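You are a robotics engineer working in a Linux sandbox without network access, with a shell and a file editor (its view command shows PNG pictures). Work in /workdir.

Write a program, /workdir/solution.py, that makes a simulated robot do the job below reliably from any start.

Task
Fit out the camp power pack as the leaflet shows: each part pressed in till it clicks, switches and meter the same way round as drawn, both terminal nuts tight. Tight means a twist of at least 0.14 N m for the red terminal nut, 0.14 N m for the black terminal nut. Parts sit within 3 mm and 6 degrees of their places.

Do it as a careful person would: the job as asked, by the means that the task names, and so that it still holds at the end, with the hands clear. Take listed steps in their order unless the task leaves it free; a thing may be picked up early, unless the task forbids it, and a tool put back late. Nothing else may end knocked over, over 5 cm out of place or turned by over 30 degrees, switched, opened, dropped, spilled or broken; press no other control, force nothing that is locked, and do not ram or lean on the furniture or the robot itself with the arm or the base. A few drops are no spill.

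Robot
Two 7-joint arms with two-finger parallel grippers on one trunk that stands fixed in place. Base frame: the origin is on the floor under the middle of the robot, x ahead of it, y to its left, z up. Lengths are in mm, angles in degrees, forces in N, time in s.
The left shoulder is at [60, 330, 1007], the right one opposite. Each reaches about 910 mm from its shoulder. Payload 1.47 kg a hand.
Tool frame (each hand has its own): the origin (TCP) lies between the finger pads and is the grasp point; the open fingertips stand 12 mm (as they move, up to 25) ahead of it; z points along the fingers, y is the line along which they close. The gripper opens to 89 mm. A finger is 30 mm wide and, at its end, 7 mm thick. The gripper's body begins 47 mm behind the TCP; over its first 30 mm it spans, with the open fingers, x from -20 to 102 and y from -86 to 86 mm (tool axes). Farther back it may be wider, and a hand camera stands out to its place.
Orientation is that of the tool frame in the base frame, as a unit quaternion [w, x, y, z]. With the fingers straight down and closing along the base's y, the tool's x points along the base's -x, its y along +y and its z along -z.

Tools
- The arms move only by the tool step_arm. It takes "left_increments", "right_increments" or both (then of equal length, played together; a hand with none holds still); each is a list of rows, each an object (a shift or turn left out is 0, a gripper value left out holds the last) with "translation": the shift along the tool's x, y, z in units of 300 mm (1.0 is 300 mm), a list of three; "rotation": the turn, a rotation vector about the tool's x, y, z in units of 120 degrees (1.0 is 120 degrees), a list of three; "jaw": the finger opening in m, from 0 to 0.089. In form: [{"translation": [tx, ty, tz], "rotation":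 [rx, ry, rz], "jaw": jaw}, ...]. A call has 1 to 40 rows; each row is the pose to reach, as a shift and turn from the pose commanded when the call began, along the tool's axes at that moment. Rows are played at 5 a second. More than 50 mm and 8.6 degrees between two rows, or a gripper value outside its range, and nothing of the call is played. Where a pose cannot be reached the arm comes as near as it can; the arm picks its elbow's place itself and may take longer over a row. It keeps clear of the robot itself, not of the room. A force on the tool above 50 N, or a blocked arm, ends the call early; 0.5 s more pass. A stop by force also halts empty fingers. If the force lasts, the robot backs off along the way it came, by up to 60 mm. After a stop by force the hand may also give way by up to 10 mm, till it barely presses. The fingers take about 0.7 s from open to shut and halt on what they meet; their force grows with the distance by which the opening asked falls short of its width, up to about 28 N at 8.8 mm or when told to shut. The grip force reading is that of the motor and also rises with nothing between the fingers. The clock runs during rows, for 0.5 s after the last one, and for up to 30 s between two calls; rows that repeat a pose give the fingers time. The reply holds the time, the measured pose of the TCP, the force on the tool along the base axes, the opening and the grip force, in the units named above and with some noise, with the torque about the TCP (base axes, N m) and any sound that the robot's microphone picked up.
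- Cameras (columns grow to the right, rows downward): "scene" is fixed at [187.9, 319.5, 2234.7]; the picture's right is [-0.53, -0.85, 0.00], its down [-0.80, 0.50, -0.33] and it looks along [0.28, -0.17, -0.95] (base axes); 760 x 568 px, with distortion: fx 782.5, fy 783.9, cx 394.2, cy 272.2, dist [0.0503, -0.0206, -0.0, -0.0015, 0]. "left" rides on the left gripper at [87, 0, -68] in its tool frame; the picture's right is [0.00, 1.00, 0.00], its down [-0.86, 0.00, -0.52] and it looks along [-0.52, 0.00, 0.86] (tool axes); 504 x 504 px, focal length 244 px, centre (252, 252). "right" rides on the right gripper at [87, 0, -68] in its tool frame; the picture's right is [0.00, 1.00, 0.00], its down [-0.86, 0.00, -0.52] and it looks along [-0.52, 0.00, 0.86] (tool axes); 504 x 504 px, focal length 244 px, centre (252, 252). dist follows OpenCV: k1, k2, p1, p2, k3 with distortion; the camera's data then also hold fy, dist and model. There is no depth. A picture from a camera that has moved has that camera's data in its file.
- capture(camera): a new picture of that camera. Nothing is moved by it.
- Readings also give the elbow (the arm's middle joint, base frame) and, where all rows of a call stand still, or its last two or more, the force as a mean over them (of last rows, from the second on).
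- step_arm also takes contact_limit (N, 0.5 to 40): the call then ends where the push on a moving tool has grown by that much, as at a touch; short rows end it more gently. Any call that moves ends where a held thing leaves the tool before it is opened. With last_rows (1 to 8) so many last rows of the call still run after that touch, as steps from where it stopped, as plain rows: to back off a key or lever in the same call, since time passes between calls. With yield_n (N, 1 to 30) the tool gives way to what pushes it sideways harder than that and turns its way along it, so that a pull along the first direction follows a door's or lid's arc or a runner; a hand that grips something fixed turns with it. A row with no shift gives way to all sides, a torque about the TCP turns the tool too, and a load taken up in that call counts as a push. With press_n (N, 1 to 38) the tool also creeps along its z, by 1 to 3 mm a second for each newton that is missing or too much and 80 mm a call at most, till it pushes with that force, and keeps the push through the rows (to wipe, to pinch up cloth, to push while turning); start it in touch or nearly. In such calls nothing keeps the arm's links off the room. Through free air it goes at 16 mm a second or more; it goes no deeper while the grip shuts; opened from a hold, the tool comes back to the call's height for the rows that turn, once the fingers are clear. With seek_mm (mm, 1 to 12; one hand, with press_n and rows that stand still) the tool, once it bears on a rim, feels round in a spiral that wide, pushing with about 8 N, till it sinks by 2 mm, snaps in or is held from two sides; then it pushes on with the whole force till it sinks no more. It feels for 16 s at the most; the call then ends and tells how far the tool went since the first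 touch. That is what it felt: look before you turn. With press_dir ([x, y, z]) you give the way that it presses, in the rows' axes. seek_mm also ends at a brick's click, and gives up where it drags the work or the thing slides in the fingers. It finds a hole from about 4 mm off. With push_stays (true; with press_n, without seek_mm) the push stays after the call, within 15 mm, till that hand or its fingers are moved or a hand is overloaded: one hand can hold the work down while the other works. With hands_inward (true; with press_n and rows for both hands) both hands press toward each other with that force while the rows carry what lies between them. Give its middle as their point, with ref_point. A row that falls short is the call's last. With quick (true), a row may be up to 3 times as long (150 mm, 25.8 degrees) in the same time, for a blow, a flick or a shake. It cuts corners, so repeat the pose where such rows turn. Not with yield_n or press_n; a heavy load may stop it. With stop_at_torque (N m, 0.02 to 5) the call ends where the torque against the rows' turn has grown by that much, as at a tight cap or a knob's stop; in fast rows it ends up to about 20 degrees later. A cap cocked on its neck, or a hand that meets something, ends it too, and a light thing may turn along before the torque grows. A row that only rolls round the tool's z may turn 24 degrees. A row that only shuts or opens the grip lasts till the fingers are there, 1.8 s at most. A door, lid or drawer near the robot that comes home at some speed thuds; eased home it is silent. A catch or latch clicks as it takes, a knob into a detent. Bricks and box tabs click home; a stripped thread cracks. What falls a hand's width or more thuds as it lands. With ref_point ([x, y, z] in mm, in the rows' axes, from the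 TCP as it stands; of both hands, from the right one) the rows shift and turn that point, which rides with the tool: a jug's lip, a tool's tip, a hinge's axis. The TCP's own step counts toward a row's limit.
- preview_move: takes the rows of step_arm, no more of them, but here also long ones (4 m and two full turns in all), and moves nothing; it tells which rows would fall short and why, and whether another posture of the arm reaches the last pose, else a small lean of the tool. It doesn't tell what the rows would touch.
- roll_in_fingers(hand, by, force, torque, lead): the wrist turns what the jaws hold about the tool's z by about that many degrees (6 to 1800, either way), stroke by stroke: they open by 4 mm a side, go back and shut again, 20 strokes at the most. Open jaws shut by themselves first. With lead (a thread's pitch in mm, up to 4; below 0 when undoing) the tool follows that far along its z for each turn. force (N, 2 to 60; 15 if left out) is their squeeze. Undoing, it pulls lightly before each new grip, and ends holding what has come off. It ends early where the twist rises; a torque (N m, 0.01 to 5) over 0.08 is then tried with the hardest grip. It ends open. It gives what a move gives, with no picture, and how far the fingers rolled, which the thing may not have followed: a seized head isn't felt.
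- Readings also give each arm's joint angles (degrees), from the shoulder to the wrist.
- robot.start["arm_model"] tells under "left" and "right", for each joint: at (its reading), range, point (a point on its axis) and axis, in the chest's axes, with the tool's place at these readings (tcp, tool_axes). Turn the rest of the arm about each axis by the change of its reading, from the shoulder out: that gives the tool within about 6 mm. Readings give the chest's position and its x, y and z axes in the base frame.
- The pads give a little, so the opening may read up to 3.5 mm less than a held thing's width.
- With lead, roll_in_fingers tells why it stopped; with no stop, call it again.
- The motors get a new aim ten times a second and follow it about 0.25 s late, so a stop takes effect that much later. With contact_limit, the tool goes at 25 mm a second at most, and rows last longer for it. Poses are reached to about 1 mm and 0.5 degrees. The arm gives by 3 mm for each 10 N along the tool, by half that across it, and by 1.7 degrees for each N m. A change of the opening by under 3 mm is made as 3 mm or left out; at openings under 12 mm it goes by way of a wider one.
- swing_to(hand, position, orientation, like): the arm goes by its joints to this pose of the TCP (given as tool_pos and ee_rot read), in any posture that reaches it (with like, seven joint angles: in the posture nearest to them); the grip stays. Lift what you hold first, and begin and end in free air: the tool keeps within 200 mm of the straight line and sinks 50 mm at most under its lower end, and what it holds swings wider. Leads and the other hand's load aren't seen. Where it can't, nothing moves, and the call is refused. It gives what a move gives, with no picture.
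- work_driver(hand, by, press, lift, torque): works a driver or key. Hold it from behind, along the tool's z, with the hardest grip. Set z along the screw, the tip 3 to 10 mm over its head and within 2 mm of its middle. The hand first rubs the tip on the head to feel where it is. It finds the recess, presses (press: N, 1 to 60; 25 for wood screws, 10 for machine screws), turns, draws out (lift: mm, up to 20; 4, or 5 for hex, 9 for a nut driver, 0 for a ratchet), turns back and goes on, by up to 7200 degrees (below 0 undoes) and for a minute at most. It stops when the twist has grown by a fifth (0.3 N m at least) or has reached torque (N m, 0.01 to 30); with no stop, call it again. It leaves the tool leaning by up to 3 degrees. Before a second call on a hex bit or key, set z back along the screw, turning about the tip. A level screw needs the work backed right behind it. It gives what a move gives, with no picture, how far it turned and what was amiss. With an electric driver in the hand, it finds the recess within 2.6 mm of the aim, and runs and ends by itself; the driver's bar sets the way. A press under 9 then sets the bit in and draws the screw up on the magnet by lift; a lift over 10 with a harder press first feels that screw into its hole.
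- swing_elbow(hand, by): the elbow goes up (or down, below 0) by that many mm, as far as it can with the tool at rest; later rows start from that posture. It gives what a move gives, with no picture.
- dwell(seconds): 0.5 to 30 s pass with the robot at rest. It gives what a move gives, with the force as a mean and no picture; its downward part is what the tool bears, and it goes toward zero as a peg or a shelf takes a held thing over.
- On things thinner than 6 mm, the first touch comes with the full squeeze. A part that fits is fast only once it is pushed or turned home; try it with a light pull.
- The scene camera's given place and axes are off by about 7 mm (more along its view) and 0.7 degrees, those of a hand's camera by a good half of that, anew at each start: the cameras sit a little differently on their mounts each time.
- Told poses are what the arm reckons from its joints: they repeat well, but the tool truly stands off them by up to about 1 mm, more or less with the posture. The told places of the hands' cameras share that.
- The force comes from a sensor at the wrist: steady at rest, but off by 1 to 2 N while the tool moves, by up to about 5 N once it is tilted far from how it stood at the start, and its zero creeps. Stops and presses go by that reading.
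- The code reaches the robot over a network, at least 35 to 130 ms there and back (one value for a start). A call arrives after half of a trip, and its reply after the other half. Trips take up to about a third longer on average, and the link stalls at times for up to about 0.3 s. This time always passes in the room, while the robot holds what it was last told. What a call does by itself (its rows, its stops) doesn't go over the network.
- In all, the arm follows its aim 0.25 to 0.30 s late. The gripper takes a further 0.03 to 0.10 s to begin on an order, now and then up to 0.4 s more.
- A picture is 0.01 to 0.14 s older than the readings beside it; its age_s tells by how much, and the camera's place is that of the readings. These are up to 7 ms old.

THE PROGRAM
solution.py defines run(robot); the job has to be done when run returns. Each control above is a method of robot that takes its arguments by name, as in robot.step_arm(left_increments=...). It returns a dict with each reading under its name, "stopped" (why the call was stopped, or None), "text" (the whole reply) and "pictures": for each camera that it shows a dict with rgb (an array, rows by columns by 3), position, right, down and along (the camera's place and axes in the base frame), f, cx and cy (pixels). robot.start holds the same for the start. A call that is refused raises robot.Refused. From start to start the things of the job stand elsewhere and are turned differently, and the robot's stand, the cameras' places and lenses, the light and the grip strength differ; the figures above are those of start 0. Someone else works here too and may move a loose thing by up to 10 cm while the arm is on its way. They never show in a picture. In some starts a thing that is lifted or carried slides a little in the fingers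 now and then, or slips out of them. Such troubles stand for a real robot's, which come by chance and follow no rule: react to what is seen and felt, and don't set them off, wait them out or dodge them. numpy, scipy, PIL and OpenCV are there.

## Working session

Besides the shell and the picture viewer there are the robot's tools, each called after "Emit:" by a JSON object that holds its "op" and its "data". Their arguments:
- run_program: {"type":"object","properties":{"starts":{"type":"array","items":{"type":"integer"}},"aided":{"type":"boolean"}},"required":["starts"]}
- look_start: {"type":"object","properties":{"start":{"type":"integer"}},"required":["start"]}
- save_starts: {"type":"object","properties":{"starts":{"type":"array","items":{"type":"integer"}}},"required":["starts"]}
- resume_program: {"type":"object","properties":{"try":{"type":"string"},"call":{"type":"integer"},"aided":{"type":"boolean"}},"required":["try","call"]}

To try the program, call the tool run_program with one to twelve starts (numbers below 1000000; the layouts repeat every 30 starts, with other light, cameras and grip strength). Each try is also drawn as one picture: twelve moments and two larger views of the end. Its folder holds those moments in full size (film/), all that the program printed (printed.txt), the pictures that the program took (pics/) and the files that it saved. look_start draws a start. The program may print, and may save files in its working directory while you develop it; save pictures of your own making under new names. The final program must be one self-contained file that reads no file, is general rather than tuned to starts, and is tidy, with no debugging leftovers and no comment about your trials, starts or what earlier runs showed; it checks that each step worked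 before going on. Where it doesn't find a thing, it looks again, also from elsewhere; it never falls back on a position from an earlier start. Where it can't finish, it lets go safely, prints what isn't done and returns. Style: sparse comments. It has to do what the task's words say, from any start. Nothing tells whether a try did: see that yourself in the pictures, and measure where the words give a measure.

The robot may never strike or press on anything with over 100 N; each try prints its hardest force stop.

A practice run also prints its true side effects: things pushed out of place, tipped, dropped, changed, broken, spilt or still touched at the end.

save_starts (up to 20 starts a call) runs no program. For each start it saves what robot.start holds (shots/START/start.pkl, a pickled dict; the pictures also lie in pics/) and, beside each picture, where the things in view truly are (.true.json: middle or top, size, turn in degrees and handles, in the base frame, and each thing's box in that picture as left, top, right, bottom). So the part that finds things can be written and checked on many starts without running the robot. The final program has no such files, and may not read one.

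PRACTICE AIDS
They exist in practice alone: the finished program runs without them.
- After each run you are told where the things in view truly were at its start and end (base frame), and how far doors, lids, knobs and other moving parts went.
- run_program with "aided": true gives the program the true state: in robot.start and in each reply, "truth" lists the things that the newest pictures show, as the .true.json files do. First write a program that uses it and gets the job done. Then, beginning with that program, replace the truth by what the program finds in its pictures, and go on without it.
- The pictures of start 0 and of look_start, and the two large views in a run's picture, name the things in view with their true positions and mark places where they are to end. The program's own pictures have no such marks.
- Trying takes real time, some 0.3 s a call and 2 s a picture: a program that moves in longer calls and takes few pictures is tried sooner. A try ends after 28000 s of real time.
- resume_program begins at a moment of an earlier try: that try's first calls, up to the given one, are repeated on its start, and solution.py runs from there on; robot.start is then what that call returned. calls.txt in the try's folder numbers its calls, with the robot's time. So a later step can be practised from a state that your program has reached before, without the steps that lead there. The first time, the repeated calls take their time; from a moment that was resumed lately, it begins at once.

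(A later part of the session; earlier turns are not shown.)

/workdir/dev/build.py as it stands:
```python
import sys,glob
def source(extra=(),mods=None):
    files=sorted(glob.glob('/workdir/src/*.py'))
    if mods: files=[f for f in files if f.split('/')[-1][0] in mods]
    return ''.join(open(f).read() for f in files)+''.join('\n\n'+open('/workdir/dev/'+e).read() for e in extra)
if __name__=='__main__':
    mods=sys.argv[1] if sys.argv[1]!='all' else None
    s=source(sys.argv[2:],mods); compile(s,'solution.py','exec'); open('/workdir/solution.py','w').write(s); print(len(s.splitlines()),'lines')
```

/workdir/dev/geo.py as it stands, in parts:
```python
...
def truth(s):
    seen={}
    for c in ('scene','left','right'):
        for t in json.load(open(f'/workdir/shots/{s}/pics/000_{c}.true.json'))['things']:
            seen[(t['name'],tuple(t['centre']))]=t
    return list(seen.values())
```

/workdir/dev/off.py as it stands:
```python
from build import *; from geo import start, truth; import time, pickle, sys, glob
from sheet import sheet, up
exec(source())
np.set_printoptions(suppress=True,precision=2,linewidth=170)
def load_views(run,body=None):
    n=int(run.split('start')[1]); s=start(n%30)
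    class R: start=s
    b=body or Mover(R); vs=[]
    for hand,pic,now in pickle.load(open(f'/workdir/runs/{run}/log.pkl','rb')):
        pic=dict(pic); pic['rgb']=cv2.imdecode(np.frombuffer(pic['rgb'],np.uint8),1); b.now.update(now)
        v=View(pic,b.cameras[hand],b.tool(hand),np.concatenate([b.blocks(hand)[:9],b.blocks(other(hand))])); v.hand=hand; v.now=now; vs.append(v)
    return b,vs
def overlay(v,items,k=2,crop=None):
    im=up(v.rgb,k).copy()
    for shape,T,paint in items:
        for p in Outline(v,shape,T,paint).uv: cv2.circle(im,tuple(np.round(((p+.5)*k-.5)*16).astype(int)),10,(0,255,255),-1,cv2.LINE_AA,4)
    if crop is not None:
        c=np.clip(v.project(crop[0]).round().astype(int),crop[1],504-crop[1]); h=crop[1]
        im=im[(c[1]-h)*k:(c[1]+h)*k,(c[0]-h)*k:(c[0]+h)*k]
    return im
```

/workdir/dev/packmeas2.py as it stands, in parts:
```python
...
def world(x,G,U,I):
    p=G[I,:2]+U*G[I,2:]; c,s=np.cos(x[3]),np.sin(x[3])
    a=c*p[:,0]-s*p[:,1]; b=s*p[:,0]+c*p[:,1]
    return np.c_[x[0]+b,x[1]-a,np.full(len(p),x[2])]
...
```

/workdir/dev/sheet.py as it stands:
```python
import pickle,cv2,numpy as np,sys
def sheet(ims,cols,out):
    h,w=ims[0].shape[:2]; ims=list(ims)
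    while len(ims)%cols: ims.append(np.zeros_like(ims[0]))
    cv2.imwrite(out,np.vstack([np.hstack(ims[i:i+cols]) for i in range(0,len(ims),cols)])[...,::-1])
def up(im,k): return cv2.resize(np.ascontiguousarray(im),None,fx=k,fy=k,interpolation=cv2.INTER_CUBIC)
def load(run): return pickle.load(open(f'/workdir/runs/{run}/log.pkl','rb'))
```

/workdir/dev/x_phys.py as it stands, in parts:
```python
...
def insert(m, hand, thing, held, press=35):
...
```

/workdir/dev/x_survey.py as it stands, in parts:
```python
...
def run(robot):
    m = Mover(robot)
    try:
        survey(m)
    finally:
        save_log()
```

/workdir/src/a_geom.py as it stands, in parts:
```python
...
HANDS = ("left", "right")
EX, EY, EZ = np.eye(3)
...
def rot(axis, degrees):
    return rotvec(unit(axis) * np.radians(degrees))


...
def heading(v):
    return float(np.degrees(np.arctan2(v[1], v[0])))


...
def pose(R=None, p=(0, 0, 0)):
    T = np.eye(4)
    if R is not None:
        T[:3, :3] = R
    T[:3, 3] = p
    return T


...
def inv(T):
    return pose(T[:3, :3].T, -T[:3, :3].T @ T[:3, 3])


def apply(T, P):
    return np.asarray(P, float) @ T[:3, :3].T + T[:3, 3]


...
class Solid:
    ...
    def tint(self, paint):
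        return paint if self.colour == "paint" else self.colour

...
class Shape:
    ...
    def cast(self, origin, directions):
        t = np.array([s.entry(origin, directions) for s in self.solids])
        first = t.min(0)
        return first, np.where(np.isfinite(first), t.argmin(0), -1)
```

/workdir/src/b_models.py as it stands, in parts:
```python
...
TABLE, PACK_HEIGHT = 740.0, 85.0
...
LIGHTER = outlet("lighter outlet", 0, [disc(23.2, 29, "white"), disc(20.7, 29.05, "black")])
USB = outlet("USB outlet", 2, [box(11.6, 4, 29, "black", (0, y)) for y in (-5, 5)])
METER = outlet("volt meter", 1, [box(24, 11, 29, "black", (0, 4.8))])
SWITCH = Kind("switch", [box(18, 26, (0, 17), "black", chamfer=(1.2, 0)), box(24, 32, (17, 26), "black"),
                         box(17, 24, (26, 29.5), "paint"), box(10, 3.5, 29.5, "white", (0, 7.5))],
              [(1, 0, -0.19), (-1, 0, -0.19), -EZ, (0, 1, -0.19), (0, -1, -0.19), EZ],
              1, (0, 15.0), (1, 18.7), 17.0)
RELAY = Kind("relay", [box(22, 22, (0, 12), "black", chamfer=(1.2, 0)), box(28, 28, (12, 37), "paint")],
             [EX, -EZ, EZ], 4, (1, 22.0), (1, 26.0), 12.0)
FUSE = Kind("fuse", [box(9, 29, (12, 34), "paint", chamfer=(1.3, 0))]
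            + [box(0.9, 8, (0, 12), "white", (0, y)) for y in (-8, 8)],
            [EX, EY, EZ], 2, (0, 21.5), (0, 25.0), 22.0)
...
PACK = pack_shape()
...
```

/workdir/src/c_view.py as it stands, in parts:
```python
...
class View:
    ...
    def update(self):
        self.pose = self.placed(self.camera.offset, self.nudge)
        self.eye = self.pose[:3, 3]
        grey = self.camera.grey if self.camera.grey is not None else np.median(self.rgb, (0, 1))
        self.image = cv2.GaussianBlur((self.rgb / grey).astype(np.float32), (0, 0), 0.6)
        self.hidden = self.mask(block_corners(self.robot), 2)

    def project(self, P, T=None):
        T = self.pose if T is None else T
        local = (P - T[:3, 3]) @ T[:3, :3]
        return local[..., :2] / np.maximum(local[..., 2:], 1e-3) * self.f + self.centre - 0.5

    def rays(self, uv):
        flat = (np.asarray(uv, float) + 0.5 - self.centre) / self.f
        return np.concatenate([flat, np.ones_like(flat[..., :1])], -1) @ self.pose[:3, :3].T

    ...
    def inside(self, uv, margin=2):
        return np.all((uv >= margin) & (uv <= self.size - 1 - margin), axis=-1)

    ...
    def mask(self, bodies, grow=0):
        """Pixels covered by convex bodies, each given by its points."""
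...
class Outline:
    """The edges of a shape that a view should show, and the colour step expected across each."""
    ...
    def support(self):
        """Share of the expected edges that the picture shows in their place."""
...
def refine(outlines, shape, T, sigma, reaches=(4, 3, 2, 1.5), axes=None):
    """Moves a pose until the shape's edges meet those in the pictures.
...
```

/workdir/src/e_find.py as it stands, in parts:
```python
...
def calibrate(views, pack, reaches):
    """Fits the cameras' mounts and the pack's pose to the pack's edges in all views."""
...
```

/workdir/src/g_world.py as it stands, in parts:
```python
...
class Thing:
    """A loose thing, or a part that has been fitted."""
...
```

Emit:
{"op": "run_program", "data": {"starts": [0,1,2,3,4,5,6,7,8,9,10,11]}}

```text
start 0: the program ran to its end; ended at 86 s after 63 calls; force stops 0; side effects: none; picture: runs/018_start0/film.png
truly, at the start (base frame, mm): yellow blade fuse middle [653.0, 446.0, 744.0], turned -6.0 degrees; yellow blade fuse middle [680.0, 362.0, 744.0], turned -27.0 degrees; green blade fuse middle [480.0, 46.0, 744.0], turned -78.0 degrees; orange blade fuse middle [492.0, 236.0, 744.0], turned 95.0 degrees; red blade fuse middle [488.0, 108.0, 744.0], turned -43.0 degrees; blue blade fuse middle [513.0, 514.0, 744.0], turned 107.0 degrees; blue switch module middle [659.0, 294.0, 751.0], turned 173.0 degrees; yellow switch module middle [477.0, 396.0, 751.0], turned -113.0 degrees; green switch module middle [481.0, -80.0, 751.0], turned -16.0 degrees; red switch module middle [475.0, 318.0, 751.0], turned -152.0 degrees; lighter outlet middle [851.0, -476.0, 754.0], turned 3.0 degrees; lighter outlet middle [671.0, -481.0, 754.0], turned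 -68.0 degrees; usb outlet middle [515.0, -213.0, 754.0], turned -7.0 degrees; volt meter middle [565.0, -342.0, 754.0], turned 39.0 degrees; grey relay middle [674.0, -242.0, 754.0], turned -45.0 degrees; grey relay middle [754.0, -232.0, 754.0], turned 78.0 degrees
truly, at the end (base frame, mm): yellow blade fuse middle [653.0, 446.0, 744.0], turned -6.0 degrees; yellow blade fuse middle [680.0, 362.0, 744.0], turned -27.0 degrees; green blade fuse middle [480.0, 46.0, 744.0], turned -78.0 degrees; orange blade fuse middle [492.0, 236.0, 744.0], turned 95.0 degrees; red blade fuse middle [488.0, 108.0, 744.0], turned -43.0 degrees; blue blade fuse middle [513.0, 514.0, 744.0], turned 107.0 degrees; blue switch module middle [659.0, 294.0, 751.0], turned 173.0 degrees; yellow switch module middle [477.0, 396.0, 751.0], turned -113.0 degrees; green switch module middle [481.0, -80.0, 751.0], turned -16.0 degrees; red switch module middle [475.0, 318.0, 751.0], turned -152.0 degrees; lighter outlet middle [851.0, -476.0, 754.0], turned 3.0 degrees; lighter outlet middle [671.0, -481.0, 754.0], turned -68.0 degrees; usb outlet middle [515.0, -213.0, 754.0], turned -7.0 degrees; volt meter middle [565.0, -342.0, 754.0], turned 39.0 degrees; grey relay middle [674.0, -242.0, 754.0], turned -45.0 degrees; grey relay middle [754.0, -232.0, 754.0], turned 78.0 degrees
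real time 100

start 1: the program ran to its end; ended at 90 s after 63 calls; force stops 0; side effects: none; picture: runs/018_start1/film.png
truly, at the start (base frame, mm): yellow blade fuse middle [552.0, 67.0, 744.0], turned 102.0 degrees; yellow blade fuse middle [250.0, 288.0, 744.0], turned 18.0 degrees; green blade fuse middle [212.0, 303.0, 744.0], turned 151.0 degrees; orange blade fuse middle [224.0, 174.0, 744.0], turned 174.0 degrees; red blade fuse middle [391.0, 191.0, 744.0], turned -102.0 degrees; blue blade fuse middle [599.0, 209.0, 744.0], turned 25.0 degrees; blue switch module middle [595.0, 132.0, 751.0], turned 161.0 degrees; yellow switch module middle [278.0, 487.0, 751.0], turned 122.0 degrees; green switch module middle [366.0, 443.0, 751.0], turned -17.0 degrees; red switch module middle [573.0, 352.0, 751.0], turned 146.0 degrees; lighter outlet middle [283.0, -355.0, 754.0], turned 106.0 degrees; lighter outlet middle [243.0, -285.0, 754.0], turned -127.0 degrees; usb outlet middle [582.0, -478.0, 754.0], turned 68.0 degrees; volt meter middle [250.0, -26.0, 754.0], turned -122.0 degrees; grey relay middle [401.0, -317.0, 754.0], turned -4.0 degrees; grey relay middle [299.0, -527.0, 754.0], turned -116.0 degrees
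truly, at the end (base frame, mm): yellow blade fuse middle [552.0, 67.0, 744.0], turned 102.0 degrees; yellow blade fuse middle [250.0, 288.0, 744.0], turned 18.0 degrees; green blade fuse middle [212.0, 303.0, 744.0], turned 151.0 degrees; orange blade fuse middle [224.0, 174.0, 744.0], turned 174.0 degrees; red blade fuse middle [391.0, 191.0, 744.0], turned -102.0 degrees; blue blade fuse middle [599.0, 209.0, 744.0], turned 25.0 degrees; blue switch module middle [595.0, 132.0, 751.0], turned 161.0 degrees; yellow switch module middle [278.0, 487.0, 751.0], turned 122.0 degrees; green switch module middle [366.0, 443.0, 751.0], turned -17.0 degrees; red switch module middle [573.0, 352.0, 751.0], turned 146.0 degrees; lighter outlet middle [283.0, -355.0, 754.0], turned 106.0 degrees; lighter outlet middle [243.0, -285.0, 754.0], turned -127.0 degrees; usb outlet middle [582.0, -478.0, 754.0], turned 68.0 degrees; volt meter middle [250.0, -26.0, 754.0], turned -122.0 degrees; grey relay middle [401.0, -317.0, 754.0], turned -4.0 degrees; grey relay middle [299.0, -527.0, 754.0], turned -116.0 degrees
real time 97

start 2: the program ran to its end; ended at 85 s after 63 calls; force stops 0; side effects: none; picture: runs/018_start2/film.png
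truly, at the start (base frame, mm): yellow blade fuse middle [483.0, 386.0, 744.0], turned 54.0 degrees; yellow blade fuse middle [646.0, 456.0, 744.0], turned 67.0 degrees; green blade fuse middle [592.0, 582.0, 744.0], turned -109.0 degrees; orange blade fuse middle [489.0, 462.0, 744.0], turned 0.0 degrees; red blade fuse middle [842.0, 247.0, 744.0], turned 118.0 degrees; blue blade fuse middle [730.0, 369.0, 744.0], turned 128.0 degrees; blue switch module middle [711.0, 534.0, 751.0], turned -1.0 degrees; yellow switch module middle [731.0, 622.0, 751.0], turned 12.0 degrees; green switch module middle [487.0, 123.0, 751.0], turned -125.0 degrees; red switch module middle [493.0, 237.0, 751.0], turned -75.0 degrees; lighter outlet middle [489.0, 27.0, 754.0], turned -103.0 degrees; lighter outlet middle [837.0, 5.0, 754.0], turned -178.0 degrees; usb outlet middle [603.0, -210.0, 754.0], turned -10.0 degrees; volt meter middle [499.0, -104.0, 754.0], turned 132.0 degrees; grey relay middle [713.0, -375.0, 754.0], turned 76.0 degrees; grey relay middle [638.0, -273.0, 754.0], turned -142.0 degrees
truly, at the end (base frame, mm): yellow blade fuse middle [483.0, 386.0, 744.0], turned 54.0 degrees; yellow blade fuse middle [646.0, 456.0, 744.0], turned 67.0 degrees; green blade fuse middle [592.0, 582.0, 744.0], turned -109.0 degrees; orange blade fuse middle [489.0, 462.0, 744.0], turned 0.0 degrees; red blade fuse middle [842.0, 247.0, 744.0], turned 118.0 degrees; blue blade fuse middle [730.0, 369.0, 744.0], turned 128.0 degrees; blue switch module middle [711.0, 534.0, 751.0], turned -1.0 degrees; yellow switch module middle [731.0, 622.0, 751.0], turned 12.0 degrees; green switch module middle [487.0, 123.0, 751.0], turned -125.0 degrees; red switch module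 middle [493.0, 237.0, 751.0], turned -75.0 degrees; lighter outlet middle [489.0, 27.0, 754.0], turned -103.0 degrees; lighter outlet middle [837.0, 5.0, 754.0], turned -178.0 degrees; usb outlet middle [603.0, -210.0, 754.0], turned -10.0 degrees; volt meter middle [499.0, -104.0, 754.0], turned 132.0 degrees; grey relay middle [713.0, -375.0, 754.0], turned 76.0 degrees; grey relay middle [638.0, -273.0, 754.0], turned -142.0 degrees
real time 97

start 3: the program ran to its end; ended at 90 s after 63 calls; force stops 0; side effects: none; picture: runs/018_start3/film.png
truly, at the start (base frame, mm): yellow blade fuse middle [626.0, 475.0, 744.0], turned -69.0 degrees; yellow blade fuse middle [496.0, 547.0, 744.0], turned 70.0 degrees; green blade fuse middle [581.0, 291.0, 744.0], turned 57.0 degrees; orange blade fuse middle [665.0, 354.0, 744.0], turned -177.0 degrees; red blade fuse middle [653.0, 221.0, 744.0], turned -178.0 degrees; blue blade fuse middle [378.0, 330.0, 744.0], turned 180.0 degrees; blue switch module middle [385.0, 105.0, 751.0], turned 62.0 degrees; yellow switch module middle [543.0, 210.0, 751.0], turned 154.0 degrees; green switch module middle [737.0, 376.0, 751.0], turned -180.0 degrees; red switch module middle [730.0, 262.0, 751.0], turned 140.0 degrees; lighter outlet middle [510.0, -276.0, 754.0], turned -19.0 degrees; lighter outlet middle [402.0, -106.0, 754.0], turned 108.0 degrees; usb outlet middle [552.0, -363.0, 754.0], turned 21.0 degrees; volt meter middle [450.0, -410.0, 754.0], turned 97.0 degrees; grey relay middle [637.0, -497.0, 754.0], turned 91.0 degrees; grey relay middle [412.0, -216.0, 754.0], turned -53.0 degrees
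truly, at the end (base frame, mm): yellow blade fuse middle [626.0, 475.0, 744.0], turned -69.0 degrees; yellow blade fuse middle [496.0, 547.0, 744.0], turned 70.0 degrees; green blade fuse middle [581.0, 291.0, 744.0], turned 57.0 degrees; orange blade fuse middle [665.0, 354.0, 744.0], turned -177.0 degrees; red blade fuse middle [653.0, 221.0, 744.0], turned -178.0 degrees; blue blade fuse middle [378.0, 330.0, 744.0], turned 180.0 degrees; blue switch module middle [385.0, 105.0, 751.0], turned 62.0 degrees; yellow switch module middle [543.0, 210.0, 751.0], turned 154.0 degrees; green switch module middle [737.0, 376.0, 751.0], turned -180.0 degrees; red switch module middle [730.0, 262.0, 751.0], turned 140.0 degrees; lighter outlet middle [510.0, -276.0, 754.0], turned -19.0 degrees; lighter outlet middle [402.0, -106.0, 754.0], turned 108.0 degrees; usb outlet middle [552.0, -363.0, 754.0], turned 21.0 degrees; volt meter middle [450.0, -410.0, 754.0], turned 97.0 degrees; grey relay middle [637.0, -497.0, 754.0], turned 91.0 degrees; grey relay middle [412.0, -216.0, 754.0], turned -53.0 degrees
real time 100

start 4: the program ran to its end; ended at 99 s after 65 calls; force stops 0; side effects: none; picture: runs/018_start4/film.png
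truly, at the start (base frame, mm): yellow blade fuse middle [551.0, 335.0, 744.0], turned -144.0 degrees; yellow blade fuse middle [474.0, 245.0, 744.0], turned -146.0 degrees; green blade fuse middle [499.0, 105.0, 744.0], turned 106.0 degrees; orange blade fuse middle [740.0, 234.0, 744.0], turned 157.0 degrees; red blade fuse middle [335.0, 128.0, 744.0], turned 75.0 degrees; blue blade fuse middle [363.0, 18.0, 744.0], turned -87.0 degrees; blue switch module middle [468.0, 411.0, 751.0], turned 17.0 degrees; yellow switch module middle [339.0, 325.0, 751.0], turned -95.0 degrees; green switch module middle [330.0, 225.0, 751.0], turned -115.0 degrees; red switch module middle [684.0, -29.0, 751.0], turned -173.0 degrees; lighter outlet middle [351.0, -279.0, 754.0], turned -133.0 degrees; lighter outlet middle [409.0, -458.0, 754.0], turned -32.0 degrees; usb outlet middle [444.0, -590.0, 754.0], turned -78.0 degrees; volt meter middle [576.0, -626.0, 754.0], turned 172.0 degrees; grey relay middle [661.0, -312.0, 754.0], turned 86.0 degrees; grey relay middle [368.0, -574.0, 754.0], turned 35.0 degrees
truly, at the end (base frame, mm): yellow blade fuse middle [551.0, 335.0, 744.0], turned -144.0 degrees; yellow blade fuse middle [474.0, 245.0, 744.0], turned -146.0 degrees; green blade fuse middle [499.0, 105.0, 744.0], turned 106.0 degrees; orange blade fuse middle [740.0, 234.0, 744.0], turned 157.0 degrees; red blade fuse middle [335.0, 128.0, 744.0], turned 75.0 degrees; blue blade fuse middle [363.0, 18.0, 744.0], turned -87.0 degrees; blue switch module middle [468.0, 411.0, 751.0], turned 17.0 degrees; yellow switch module middle [339.0, 325.0, 751.0], turned -95.0 degrees; green switch module middle [330.0, 225.0, 751.0], turned -115.0 degrees; red switch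 module middle [684.0, -29.0, 751.0], turned -173.0 degrees; lighter outlet middle [351.0, -279.0, 754.0], turned -133.0 degrees; lighter outlet middle [409.0, -458.0, 754.0], turned -32.0 degrees; usb outlet middle [444.0, -590.0, 754.0], turned -78.0 degrees; volt meter middle [576.0, -626.0, 754.0], turned 172.0 degrees; grey relay middle [661.0, -312.0, 754.0], turned 86.0 degrees; grey relay middle [368.0, -574.0, 754.0], turned 35.0 degrees
real time 105

start 5: the program ran to its end; ended at 91 s after 63 calls; force stops 0; side effects: none; picture: runs/018_start5/film.png
truly, at the start (base frame, mm): yellow blade fuse middle [559.0, 484.0, 744.0], turned -107.0 degrees; yellow blade fuse middle [463.0, 513.0, 744.0], turned 95.0 degrees; green blade fuse middle [409.0, 489.0, 744.0], turned 111.0 degrees; orange blade fuse middle [504.0, 571.0, 744.0], turned -62.0 degrees; red blade fuse middle [292.0, 158.0, 744.0], turned -147.0 degrees; blue blade fuse middle [432.0, 366.0, 744.0], turned -150.0 degrees; blue switch module middle [286.0, 414.0, 751.0], turned 75.0 degrees; yellow switch module middle [274.0, 273.0, 751.0], turned 91.0 degrees; green switch module middle [641.0, 147.0, 751.0], turned -127.0 degrees; red switch module middle [620.0, 239.0, 751.0], turned 135.0 degrees; lighter outlet middle [296.0, -211.0, 754.0], turned 31.0 degrees; lighter outlet middle [567.0, -226.0, 754.0], turned -18.0 degrees; usb outlet middle [596.0, -81.0, 754.0], turned -5.0 degrees; volt meter middle [371.0, -258.0, 754.0], turned 127.0 degrees; grey relay middle [383.0, -140.0, 754.0], turned 41.0 degrees; grey relay middle [465.0, -203.0, 754.0], turned 114.0 degrees
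truly, at the end (base frame, mm): yellow blade fuse middle [559.0, 484.0, 744.0], turned -107.0 degrees; yellow blade fuse middle [463.0, 513.0, 744.0], turned 95.0 degrees; green blade fuse middle [409.0, 489.0, 744.0], turned 111.0 degrees; orange blade fuse middle [504.0, 571.0, 744.0], turned -62.0 degrees; red blade fuse middle [292.0, 158.0, 744.0], turned -147.0 degrees; blue blade fuse middle [432.0, 366.0, 744.0], turned -150.0 degrees; blue switch module middle [286.0, 414.0, 751.0], turned 75.0 degrees; yellow switch module middle [274.0, 273.0, 751.0], turned 91.0 degrees; green switch module middle [641.0, 147.0, 751.0], turned -127.0 degrees; red switch module middle [620.0, 239.0, 751.0], turned 135.0 degrees; lighter outlet middle [296.0, -211.0, 754.0], turned 31.0 degrees; lighter outlet middle [567.0, -226.0, 754.0], turned -18.0 degrees; usb outlet middle [596.0, -81.0, 754.0], turned -5.0 degrees; volt meter middle [371.0, -258.0, 754.0], turned 127.0 degrees; grey relay middle [383.0, -140.0, 754.0], turned 41.0 degrees; grey relay middle [465.0, -203.0, 754.0], turned 114.0 degrees
real time 101

start 6: the program ran to its end; ended at 90 s after 63 calls; force stops 0; side effects: none; picture: runs/018_start6/film.png
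truly, at the start (base frame, mm): yellow blade fuse middle [445.0, 149.0, 744.0], turned -165.0 degrees; yellow blade fuse middle [452.0, 503.0, 744.0], turned 165.0 degrees; green blade fuse middle [332.0, 207.0, 744.0], turned -1.0 degrees; orange blade fuse middle [523.0, 409.0, 744.0], turned 15.0 degrees; red blade fuse middle [397.0, 429.0, 744.0], turned -84.0 degrees; blue blade fuse middle [333.0, -37.0, 744.0], turned 135.0 degrees; blue switch module middle [659.0, 227.0, 751.0], turned -48.0 degrees; yellow switch module middle [341.0, 317.0, 751.0], turned 51.0 degrees; green switch module middle [666.0, 370.0, 751.0], turned -180.0 degrees; red switch module middle [651.0, 125.0, 751.0], turned -93.0 degrees; lighter outlet middle [380.0, -477.0, 754.0], turned -149.0 degrees; lighter outlet middle [353.0, -377.0, 754.0], turned -155.0 degrees; usb outlet middle [542.0, -253.0, 754.0], turned -92.0 degrees; volt meter middle [617.0, -327.0, 754.0], turned 101.0 degrees; grey relay middle [321.0, -161.0, 754.0], turned -118.0 degrees; grey relay middle [638.0, -267.0, 754.0], turned -56.0 degrees
truly, at the end (base frame, mm): yellow blade fuse middle [445.0, 149.0, 744.0], turned -165.0 degrees; yellow blade fuse middle [452.0, 503.0, 744.0], turned 165.0 degrees; green blade fuse middle [332.0, 207.0, 744.0], turned -1.0 degrees; orange blade fuse middle [523.0, 409.0, 744.0], turned 15.0 degrees; red blade fuse middle [397.0, 429.0, 744.0], turned -84.0 degrees; blue blade fuse middle [333.0, -37.0, 744.0], turned 135.0 degrees; blue switch module middle [659.0, 227.0, 751.0], turned -48.0 degrees; yellow switch module middle [341.0, 317.0, 751.0], turned 51.0 degrees; green switch module middle [666.0, 370.0, 751.0], turned -180.0 degrees; red switch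 module middle [651.0, 125.0, 751.0], turned -93.0 degrees; lighter outlet middle [380.0, -477.0, 754.0], turned -149.0 degrees; lighter outlet middle [353.0, -377.0, 754.0], turned -155.0 degrees; usb outlet middle [542.0, -253.0, 754.0], turned -92.0 degrees; volt meter middle [617.0, -327.0, 754.0], turned 101.0 degrees; grey relay middle [321.0, -161.0, 754.0], turned -118.0 degrees; grey relay middle [638.0, -267.0, 754.0], turned -56.0 degrees
real time 101

start 7: the program ran to its end; ended at 90 s after 63 calls; force stops 0; side effects: none; picture: runs/018_start7/film.png
truly, at the start (base frame, mm): yellow blade fuse middle [647.0, 355.0, 744.0], turned -11.0 degrees; yellow blade fuse middle [384.0, 502.0, 744.0], turned 180.0 degrees; green blade fuse middle [522.0, 495.0, 744.0], turned -76.0 degrees; orange blade fuse middle [408.0, 192.0, 744.0], turned 67.0 degrees; red blade fuse middle [704.0, 259.0, 744.0], turned -96.0 degrees; blue blade fuse middle [365.0, 277.0, 744.0], turned -138.0 degrees; blue switch module middle [601.0, 263.0, 751.0], turned 72.0 degrees; yellow switch module middle [515.0, 432.0, 751.0], turned 17.0 degrees; green switch module middle [682.0, 519.0, 751.0], turned 146.0 degrees; red switch module middle [535.0, 585.0, 751.0], turned 150.0 degrees; lighter outlet middle [524.0, -477.0, 754.0], turned -8.0 degrees; lighter outlet middle [484.0, -163.0, 754.0], turned 24.0 degrees; usb outlet middle [703.0, -176.0, 754.0], turned -43.0 degrees; volt meter middle [494.0, -355.0, 754.0], turned 118.0 degrees; grey relay middle [609.0, -231.0, 754.0], turned 175.0 degrees; grey relay middle [404.0, -199.0, 754.0], turned 32.0 degrees
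truly, at the end (base frame, mm): yellow blade fuse middle [647.0, 355.0, 744.0], turned -11.0 degrees; yellow blade fuse middle [384.0, 502.0, 744.0], turned 180.0 degrees; green blade fuse middle [522.0, 495.0, 744.0], turned -76.0 degrees; orange blade fuse middle [408.0, 192.0, 744.0], turned 67.0 degrees; red blade fuse middle [704.0, 259.0, 744.0], turned -96.0 degrees; blue blade fuse middle [365.0, 277.0, 744.0], turned -138.0 degrees; blue switch module middle [601.0, 263.0, 751.0], turned 72.0 degrees; yellow switch module middle [515.0, 432.0, 751.0], turned 17.0 degrees; green switch module middle [682.0, 519.0, 751.0], turned 146.0 degrees; red switch module middle [535.0, 585.0, 751.0], turned 150.0 degrees; lighter outlet middle [524.0, -477.0, 754.0], turned -8.0 degrees; lighter outlet middle [484.0, -163.0, 754.0], turned 24.0 degrees; volt meter middle [494.0, -355.0, 754.0], turned 118.0 degrees; grey relay middle [404.0, -199.0, 754.0], turned 32.0 degrees; red terminal nut middle [556.0, -350.0, 749.0], turned -21.0 degrees; black terminal nut middle [392.0, -61.0, 749.0], turned -171.0 degrees
real time 104

start 8: the program ran to its end; ended at 94 s after 63 calls; force stops 0; side effects: none; picture: runs/018_start8/film.png
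truly, at the start (base frame, mm): yellow blade fuse middle [425.0, 282.0, 744.0], turned -153.0 degrees; yellow blade fuse middle [279.0, 339.0, 744.0], turned -166.0 degrees; green blade fuse middle [337.0, 420.0, 744.0], turned -27.0 degrees; orange blade fuse middle [287.0, 238.0, 744.0], turned -84.0 degrees; red blade fuse middle [623.0, -11.0, 744.0], turned 172.0 degrees; blue blade fuse middle [284.0, 190.0, 744.0], turned -119.0 degrees; blue switch module middle [301.0, -37.0, 751.0], turned 130.0 degrees; yellow switch module middle [288.0, 276.0, 751.0], turned -163.0 degrees; green switch module middle [434.0, 191.0, 751.0], turned 163.0 degrees; red switch module middle [411.0, 407.0, 751.0], turned 69.0 degrees; lighter outlet middle [574.0, -384.0, 754.0], turned -70.0 degrees; lighter outlet middle [480.0, -339.0, 754.0], turned -175.0 degrees; usb outlet middle [358.0, -478.0, 754.0], turned 32.0 degrees; volt meter middle [642.0, -313.0, 754.0], turned 145.0 degrees; grey relay middle [374.0, -317.0, 754.0], turned -18.0 degrees; grey relay middle [588.0, -523.0, 754.0], turned -63.0 degrees
truly, at the end (base frame, mm): yellow blade fuse middle [425.0, 282.0, 744.0], turned -153.0 degrees; yellow blade fuse middle [279.0, 339.0, 744.0], turned -166.0 degrees; green blade fuse middle [337.0, 420.0, 744.0], turned -27.0 degrees; orange blade fuse middle [287.0, 238.0, 744.0], turned -84.0 degrees; red blade fuse middle [623.0, -11.0, 744.0], turned 172.0 degrees; blue blade fuse middle [284.0, 190.0, 744.0], turned -119.0 degrees; blue switch module middle [301.0, -37.0, 751.0], turned 130.0 degrees; yellow switch module middle [288.0, 276.0, 751.0], turned -163.0 degrees; green switch module middle [434.0, 191.0, 751.0], turned 163.0 degrees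; red switch module middle [411.0, 407.0, 751.0], turned 69.0 degrees; lighter outlet middle [574.0, -384.0, 754.0], turned -70.0 degrees; lighter outlet middle [480.0, -339.0, 754.0], turned -175.0 degrees; usb outlet middle [358.0, -478.0, 754.0], turned 32.0 degrees; volt meter middle [642.0, -313.0, 754.0], turned 145.0 degrees; grey relay middle [374.0, -317.0, 754.0], turned -18.0 degrees; grey relay middle [588.0, -523.0, 754.0], turned -63.0 degrees
real time 109

start 9: the program ran to its end; ended at 96 s after 63 calls; force stops 0; side effects: none; picture: runs/018_start9/film.png
truly, at the start (base frame, mm): yellow blade fuse middle [609.0, 175.0, 744.0], turned -6.0 degrees; yellow blade fuse middle [695.0, 405.0, 744.0], turned 157.0 degrees; green blade fuse middle [455.0, -45.0, 744.0], turned -106.0 degrees; orange blade fuse middle [633.0, 249.0, 744.0], turned -68.0 degrees; red blade fuse middle [698.0, 474.0, 744.0], turned -27.0 degrees; blue blade fuse middle [453.0, 77.0, 744.0], turned -26.0 degrees; blue switch module middle [472.0, 453.0, 751.0], turned 157.0 degrees; yellow switch module middle [434.0, 296.0, 751.0], turned -20.0 degrees; green switch module middle [625.0, 309.0, 751.0], turned -141.0 degrees; red switch module middle [578.0, 251.0, 751.0], turned -97.0 degrees; lighter outlet middle [753.0, -103.0, 754.0], turned -64.0 degrees; lighter outlet middle [438.0, -131.0, 754.0], turned -68.0 degrees; usb outlet middle [579.0, -558.0, 754.0], turned -103.0 degrees; volt meter middle [740.0, -436.0, 754.0], turned 27.0 degrees; grey relay middle [657.0, -301.0, 754.0], turned 82.0 degrees; grey relay middle [452.0, -196.0, 754.0], turned 145.0 degrees
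truly, at the end (base frame, mm): yellow blade fuse middle [609.0, 175.0, 744.0], turned -6.0 degrees; yellow blade fuse middle [695.0, 405.0, 744.0], turned 157.0 degrees; green blade fuse middle [455.0, -45.0, 744.0], turned -106.0 degrees; orange blade fuse middle [633.0, 249.0, 744.0], turned -68.0 degrees; red blade fuse middle [698.0, 474.0, 744.0], turned -27.0 degrees; blue blade fuse middle [453.0, 77.0, 744.0], turned -26.0 degrees; blue switch module middle [472.0, 453.0, 751.0], turned 157.0 degrees; yellow switch module middle [434.0, 296.0, 751.0], turned -20.0 degrees; green switch module middle [625.0, 309.0, 751.0], turned -141.0 degrees; red switch module middle [578.0, 251.0, 751.0], turned -97.0 degrees; lighter outlet middle [753.0, -103.0, 754.0], turned -64.0 degrees; lighter outlet middle [438.0, -131.0, 754.0], turned -68.0 degrees; usb outlet middle [579.0, -558.0, 754.0], turned -103.0 degrees; volt meter middle [740.0, -436.0, 754.0], turned 27.0 degrees; grey relay middle [657.0, -301.0, 754.0], turned 82.0 degrees; grey relay middle [452.0, -196.0, 754.0], turned 145.0 degrees
real time 104

start 10: the program ran to its end; ended at 90 s after 63 calls; force stops 0; side effects: none; picture: runs/018_start10/film.png
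truly, at the start (base frame, mm): yellow blade fuse middle [419.0, 238.0, 744.0], turned 148.0 degrees; yellow blade fuse middle [683.0, 183.0, 744.0], turned 119.0 degrees; green blade fuse middle [466.0, -54.0, 744.0], turned -98.0 degrees; orange blade fuse middle [514.0, 423.0, 744.0], turned -128.0 degrees; red blade fuse middle [452.0, -118.0, 744.0], turned 66.0 degrees; blue blade fuse middle [814.0, 89.0, 744.0], turned 165.0 degrees; blue switch module middle [571.0, 295.0, 751.0], turned -169.0 degrees; yellow switch module middle [621.0, 353.0, 751.0], turned -139.0 degrees; green switch module middle [573.0, 477.0, 751.0], turned 15.0 degrees; red switch module middle [432.0, 308.0, 751.0], turned 41.0 degrees; lighter outlet middle [742.0, -527.0, 754.0], turned -112.0 degrees; lighter outlet middle [486.0, -370.0, 754.0], turned 105.0 degrees; usb outlet middle [448.0, -278.0, 754.0], turned 7.0 degrees; volt meter middle [610.0, -306.0, 754.0], turned -107.0 degrees; grey relay middle [749.0, -232.0, 754.0], turned -167.0 degrees; grey relay middle [722.0, -296.0, 754.0], turned -163.0 degrees
truly, at the end (base frame, mm): yellow blade fuse middle [419.0, 238.0, 744.0], turned 148.0 degrees; yellow blade fuse middle [683.0, 183.0, 744.0], turned 119.0 degrees; green blade fuse middle [466.0, -54.0, 744.0], turned -98.0 degrees; orange blade fuse middle [514.0, 423.0, 744.0], turned -128.0 degrees; red blade fuse middle [452.0, -118.0, 744.0], turned 66.0 degrees; blue blade fuse middle [814.0, 89.0, 744.0], turned 165.0 degrees; blue switch module middle [571.0, 295.0, 751.0], turned -169.0 degrees; yellow switch module middle [621.0, 353.0, 751.0], turned -139.0 degrees; green switch module middle [573.0, 477.0, 751.0], turned 15.0 degrees; red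 switch module middle [432.0, 308.0, 751.0], turned 41.0 degrees; lighter outlet middle [742.0, -527.0, 754.0], turned -112.0 degrees; lighter outlet middle [486.0, -370.0, 754.0], turned 105.0 degrees; usb outlet middle [448.0, -278.0, 754.0], turned 7.0 degrees; volt meter middle [610.0, -306.0, 754.0], turned -107.0 degrees; grey relay middle [749.0, -232.0, 754.0], turned -167.0 degrees; grey relay middle [722.0, -296.0, 754.0], turned -163.0 degrees
real time 104

start 11: the program ran to its end; ended at 92 s after 63 calls; force stops 0; side effects: none; picture: runs/018_start11/film.png
truly, at the start (base frame, mm): yellow blade fuse middle [435.0, 224.0, 744.0], turned -169.0 degrees; yellow blade fuse middle [557.0, 139.0, 744.0], turned 136.0 degrees; green blade fuse middle [723.0, 348.0, 744.0], turned 6.0 degrees; orange blade fuse middle [707.0, 454.0, 744.0], turned -120.0 degrees; red blade fuse middle [584.0, 259.0, 744.0], turned -39.0 degrees; blue blade fuse middle [496.0, 431.0, 744.0], turned 164.0 degrees; blue switch module middle [469.0, 104.0, 751.0], turned -19.0 degrees; yellow switch module middle [559.0, 343.0, 751.0], turned -160.0 degrees; green switch module middle [693.0, 173.0, 751.0], turned 107.0 degrees; red switch module middle [615.0, 164.0, 751.0], turned 79.0 degrees; lighter outlet middle [701.0, -250.0, 754.0], turned -114.0 degrees; lighter outlet middle [490.0, -263.0, 754.0], turned 0.0 degrees; usb outlet middle [618.0, -268.0, 754.0], turned -83.0 degrees; volt meter middle [430.0, 6.0, 754.0], turned -178.0 degrees; grey relay middle [464.0, -316.0, 754.0], turned -168.0 degrees; grey relay middle [761.0, -411.0, 754.0], turned 164.0 degrees
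truly, at the end (base frame, mm): yellow blade fuse middle [435.0, 224.0, 744.0], turned -169.0 degrees; yellow blade fuse middle [557.0, 139.0, 744.0], turned 136.0 degrees; green blade fuse middle [723.0, 348.0, 744.0], turned 6.0 degrees; orange blade fuse middle [707.0, 454.0, 744.0], turned -120.0 degrees; red blade fuse middle [584.0, 259.0, 744.0], turned -39.0 degrees; blue blade fuse middle [496.0, 431.0, 744.0], turned 164.0 degrees; blue switch module middle [469.0, 104.0, 751.0], turned -19.0 degrees; yellow switch module middle [559.0, 343.0, 751.0], turned -160.0 degrees; green switch module middle [693.0, 173.0, 751.0], turned 107.0 degrees; red switch module middle [615.0, 164.0, 751.0], turned 79.0 degrees; lighter outlet middle [701.0, -250.0, 754.0], turned -114.0 degrees; lighter outlet middle [490.0, -263.0, 754.0], turned 0.0 degrees; usb outlet middle [618.0, -268.0, 754.0], turned -83.0 degrees; volt meter middle [430.0, 6.0, 754.0], turned -178.0 degrees; grey relay middle [464.0, -316.0, 754.0], turned -168.0 degrees; grey relay middle [761.0, -411.0, 754.0], turned 164.0 degrees
real time 104
```

```bash
cd /workdir/dev && cat >> off.py <<'EOF'
def lying(kind, xy, yaw, rest=0):
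    T = kind.rests[rest]
    h = heading(T[:3, 2]) if abs(T[2, 2]) < 0.9 else 0
    return pose(rot(EZ, yaw - h), (*xy, TABLE)) @ T
def true_things(n):
    out=[]
    for t in truth(n%30):
        w=t['name'].split()
        kind,col={'fuse':(FUSE,w[0]),'module':(SWITCH,w[0]),'relay':(RELAY,'grey'),'meter':(METER,'white'),'outlet':(USB,'blue') if w[0]=='usb' else (LIGHTER,'black')}[w[-1]]
        out.append(Thing(kind,col,lying(kind,t['centre'][:2],t['yaw']+(180 if t['tilt']>45 else 0))))
    return out
def surveyed(run):
    import os
    b,vs=load_views(run); n=int(run.split('start')[1]); f=f'/tmp/cal_{run}.pkl'
    half=len(vs)//2
    if not os.path.exists(f):
        pack=pickle.load(open('/workdir/dev/packs.pkl','rb'))[n%30]; cal=vs[0:4]+vs[half:half+4]
        pack=calibrate([vs[0],vs[half]],pack,(6,4,3)); pack=calibrate(cal,pack,(10,7,5,3,2,1.5))
        pickle.dump((pack,{h:b.cameras[h].offset for h in HANDS}),open(f,'wb'))
    pack,off=pickle.load(open(f,'rb')); b.world.pack=pack
    for h in HANDS:
        b.cameras[h].offset=off[h]; px=[]
        for v in vs:
            if v.hand==h:
                v.nudge=np.zeros(3); v.update()
                g=np.stack(np.meshgrid(np.arange(-560,560,10.),np.arange(-180,200,10.),-85.),-1).reshape(-1,3)
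                uv=v.project(apply(pack,g)); uv=uv[v.inside(uv,4)].round().astype(int); hid=v.hidden|v.mask([apply(pack,PACK.points)],4)
                uv=uv[~hid[uv[:,1],uv[:,0]]]; px.append(v.rgb[uv[:,1],uv[:,0]])
        b.cameras[h].grey=np.median(np.vstack(px),0)
    for v in vs: v.update()
    return b,vs
EOF
cat > /tmp/c.py <<'EOF'
import sys; sys.path.insert(0,'/workdir/dev')
from off import *
import collections
D=collections.defaultdict(list)
for n in range(12):
    b,vs=surveyed(f'018_start{n}'); pack=b.world.pack
    sup=[round(Outline(v,PACK,pack).support(),2) for v in vs[0:4]+vs[10:14]]
    errs=[]
    S=collections.defaultdict(list)
    for t in true_things(n):
        use=[v for v in vs if v.inside(v.project(t.middle),25) and np.linalg.norm(v.eye-t.middle)<400 and not (v.hidden|v.mask([apply(pack,PACK.points)],14))[tuple(v.project(t.middle).round().astype(int)[::-1])]]
        T=refine(lambda T:[Outline(v,t.kind.shape,T,t.colour) for v in use],t.kind.shape,t.pose,(2,2,.05,.05,.05,3),(3,2,1.5))
        errs.append((len(use),np.linalg.norm(apply(T,t.kind.shape.middle)-t.middle)))
        for v in use:
            c=v.project(t.middle).round().astype(int); g=np.stack(np.meshgrid(np.arange(-24,25),np.arange(-24,25)),-1)+c
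            lab=t.kind.shape.cast(apply(inv(T),v.eye),v.rays(g.reshape(-1,2))@T[:3,:3])[1].reshape(49,49)
            for k,s in enumerate(t.kind.shape.solids):
                m=ndimage.binary_erosion(lab==k)&~v.hidden[g[...,1],g[...,0]]
                S[t.kind.name+' '+s.tint(t.colour)].append(v.image[g[m][:,1],g[m][:,0]])
    errs=np.array(errs)
    print(n,len(vs),[b.cameras[h].grey.tolist() for h in HANDS],sup,'views',errs[:,0].min(),'err',errs[:,1].max().round(1),errs[:,1].mean().round(1))
    for k in S: D[k].append(np.vstack(S[k]))
for k in sorted(D):
    p=np.vstack(D[k])
    if len(p)<20: continue
    hsv=cv2.cvtColor(p[None],cv2.COLOR_RGB2HSV)[0]; hsv[:,0]=(hsv[:,0]+60)%360-60
    print(f'{k:22}',len(p),np.median(p,0),'h',np.percentile(hsv[:,0],(5,50,95)).round(),'s',np.percentile(hsv[:,1],(5,50,95)),'v',np.percentile(hsv[:,2],(5,25,50,75,95)))
EOF
python /tmp/c.py
```

```text
0 20 [[140.0, 139.0, 135.0], [144.0, 150.0, 146.0]] [0.73, 0.67, 0.72, 0.56, 0.73, 0.63, 0.84, 0.52] views 2.0 err 1.6 1.0
1 20 [[159.0, 153.0, 148.0], [132.0, 132.0, 133.0]] [0.81, 0.7, 0.8, 0.72, 0.79, 0.8, 0.79, 0.74] views 2.0 err 1.7 0.9
2 20 [[187.0, 176.0, 166.0], [158.0, 159.0, 160.0]] [0.74, 0.76, 0.42, 0.51, 0.72, 0.69, 0.48, 0.43] views 2.0 err 1.7 1.2
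3 20 [[170.0, 164.0, 164.0], [142.0, 143.0, 145.0]] [0.8, 0.79, 0.77, 0.75, 0.77, 0.69, 0.73, 0.67] views 2.0 err 1.3 0.8
4 20 [[153.0, 149.0, 150.0], [138.0, 139.0, 141.0]] [0.8, 0.74, 0.7, 0.68, 0.74, 0.67, 0.66, 0.82] views 2.0 err 2.1 1.2
5 20 [[176.0, 177.0, 170.0], [157.0, 158.0, 153.0]] [0.73, 0.67, 0.69, 0.63, 0.75, 0.63, 0.82, 0.55] views 2.0 err 1.5 0.8
6 20 [[156.0, 158.0, 155.0], [155.0, 152.0, 150.0]] [0.8, 0.76, 0.81, 0.76, 0.77, 0.76, 0.82, 0.81] views 2.0 err 1.8 0.8
7 20 [[151.0, 151.0, 144.0], [175.0, 174.0, 166.0]] [0.76, 0.7, 0.69, 0.71, 0.78, 0.72, 0.72, 0.78] views 2.0 err 1.7 0.8
8 20 [[171.0, 171.0, 167.0], [164.0, 166.0, 166.0]] [0.75, 0.76, 0.73, 0.73, 0.76, 0.72, 0.68, 0.68] views 2.0 err 1.7 1.1
9 20 [[192.0, 182.0, 176.0], [174.0, 178.0, 173.0]] [0.71, 0.65, 0.78, 0.63, 0.78, 0.63, 0.85, 0.6] views 2.0 err 1.5 1.0
10 20 [[150.0, 151.0, 147.0], [153.0, 148.0, 143.0]] [0.78, 0.82, 0.85, 0.66, 0.77, 0.76, 0.73, 0.72] views 2.0 err 1.3 0.7
11 20 [[164.0, 159.0, 148.0], [163.0, 165.0, 161.0]] [0.81, 0.81, 0.83, 0.78, 0.8, 0.85, 0.85, 0.81] views 2.0 err 1.2 0.5
USB outlet black       1218 [0.51 0.52 0.55] h [217. 227. 251.] s [0.02 0.08 0.16] v [0.39 0.46 0.55 0.67 0.86]
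USB outlet blue        29340 [0.49 0.75 1.12] h [214. 216. 223.] s [0.35 0.56 0.69] v [0.56 0.99 1.12 1.18 1.25]
fuse blue              21080 [0.55 0.8  1.17] h [214. 217. 223.] s [0.37 0.52 0.65] v [0.57 1.1  1.17 1.23 1.3 ]
fuse green             20321 [0.59 1.01 0.71] h [129. 137. 140.] s [0.25 0.4  0.56] v [0.57 0.94 1.01 1.06 1.14]
fuse orange            18460 [1.32 0.9  0.51] h [20. 28. 31.] s [0.46 0.6  0.73] v [0.74 1.26 1.32 1.38 1.48]
fuse red               24893 [1.2  0.54 0.5 ] h [1. 4. 5.] s [0.39 0.58 0.72] v [0.68 1.14 1.2  1.24 1.31]
fuse white             21576 [1.25 1.24 1.25] h [-34. 201. 277.] s [0.   0.01 0.06] v [1.05 1.19 1.26 1.32 1.43]
fuse yellow            32947 [1.3  1.17 0.51] h [44. 49. 52.] s [0.4  0.61 0.76] v [0.78 1.23 1.3  1.37 1.45]
lighter outlet black   81371 [0.38 0.38 0.37] h [-14. 107. 263.] s [0.01 0.04 0.4 ] v [0.12 0.22 0.4  0.52 0.73]
relay black            26488 [0.38 0.38 0.39] h [-25. 208. 267.] s [0.01 0.03 0.09] v [0.15 0.25 0.39 0.46 0.55]
relay grey             82865 [1.1  1.11 1.11] h [ 21. 163. 245.] s [0.   0.01 0.05] v [0.52 0.76 1.11 1.18 1.25]
switch black           102451 [0.42 0.42 0.43] h [-31. 216. 276.] s [0.01 0.04 0.14] v [0.16 0.35 0.43 0.48 0.56]
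switch blue            4923 [0.33 0.5  0.82] h [217. 221. 229.] s [0.16 0.58 0.73] v [0.42 0.69 0.82 0.93 1.09]
switch green           3309 [0.4  0.73 0.46] h [109. 131. 136.] s [0.12 0.44 0.59] v [0.34 0.58 0.73 0.81 0.93]
switch red             3116 [0.87 0.36 0.34] h [-0.  3.  6.] s [0.19 0.6  0.76] v [0.54 0.75 0.87 0.95 1.07]
switch white           202 [0.28 0.46 0.29] h [  3. 129. 225.] s [0.54 0.71 0.81] v [0.43 0.6  0.81 0.89 1.07]
switch yellow          3228 [1.01 0.89 0.37] h [41. 47. 50.] s [0.24 0.63 0.81] v [0.67 0.89 1.01 1.09 1.2 ]
volt meter black       8743 [0.48 0.43 0.42] h [-16.   4.  23.] s [0.05 0.13 0.19] v [0.33 0.39 0.48 0.62 0.78]
volt meter white       34627 [1.3  1.29 1.28] h [-31.  36. 270.] s [0.   0.01 0.11] v [0.63 1.05 1.3  1.37 1.46]
```

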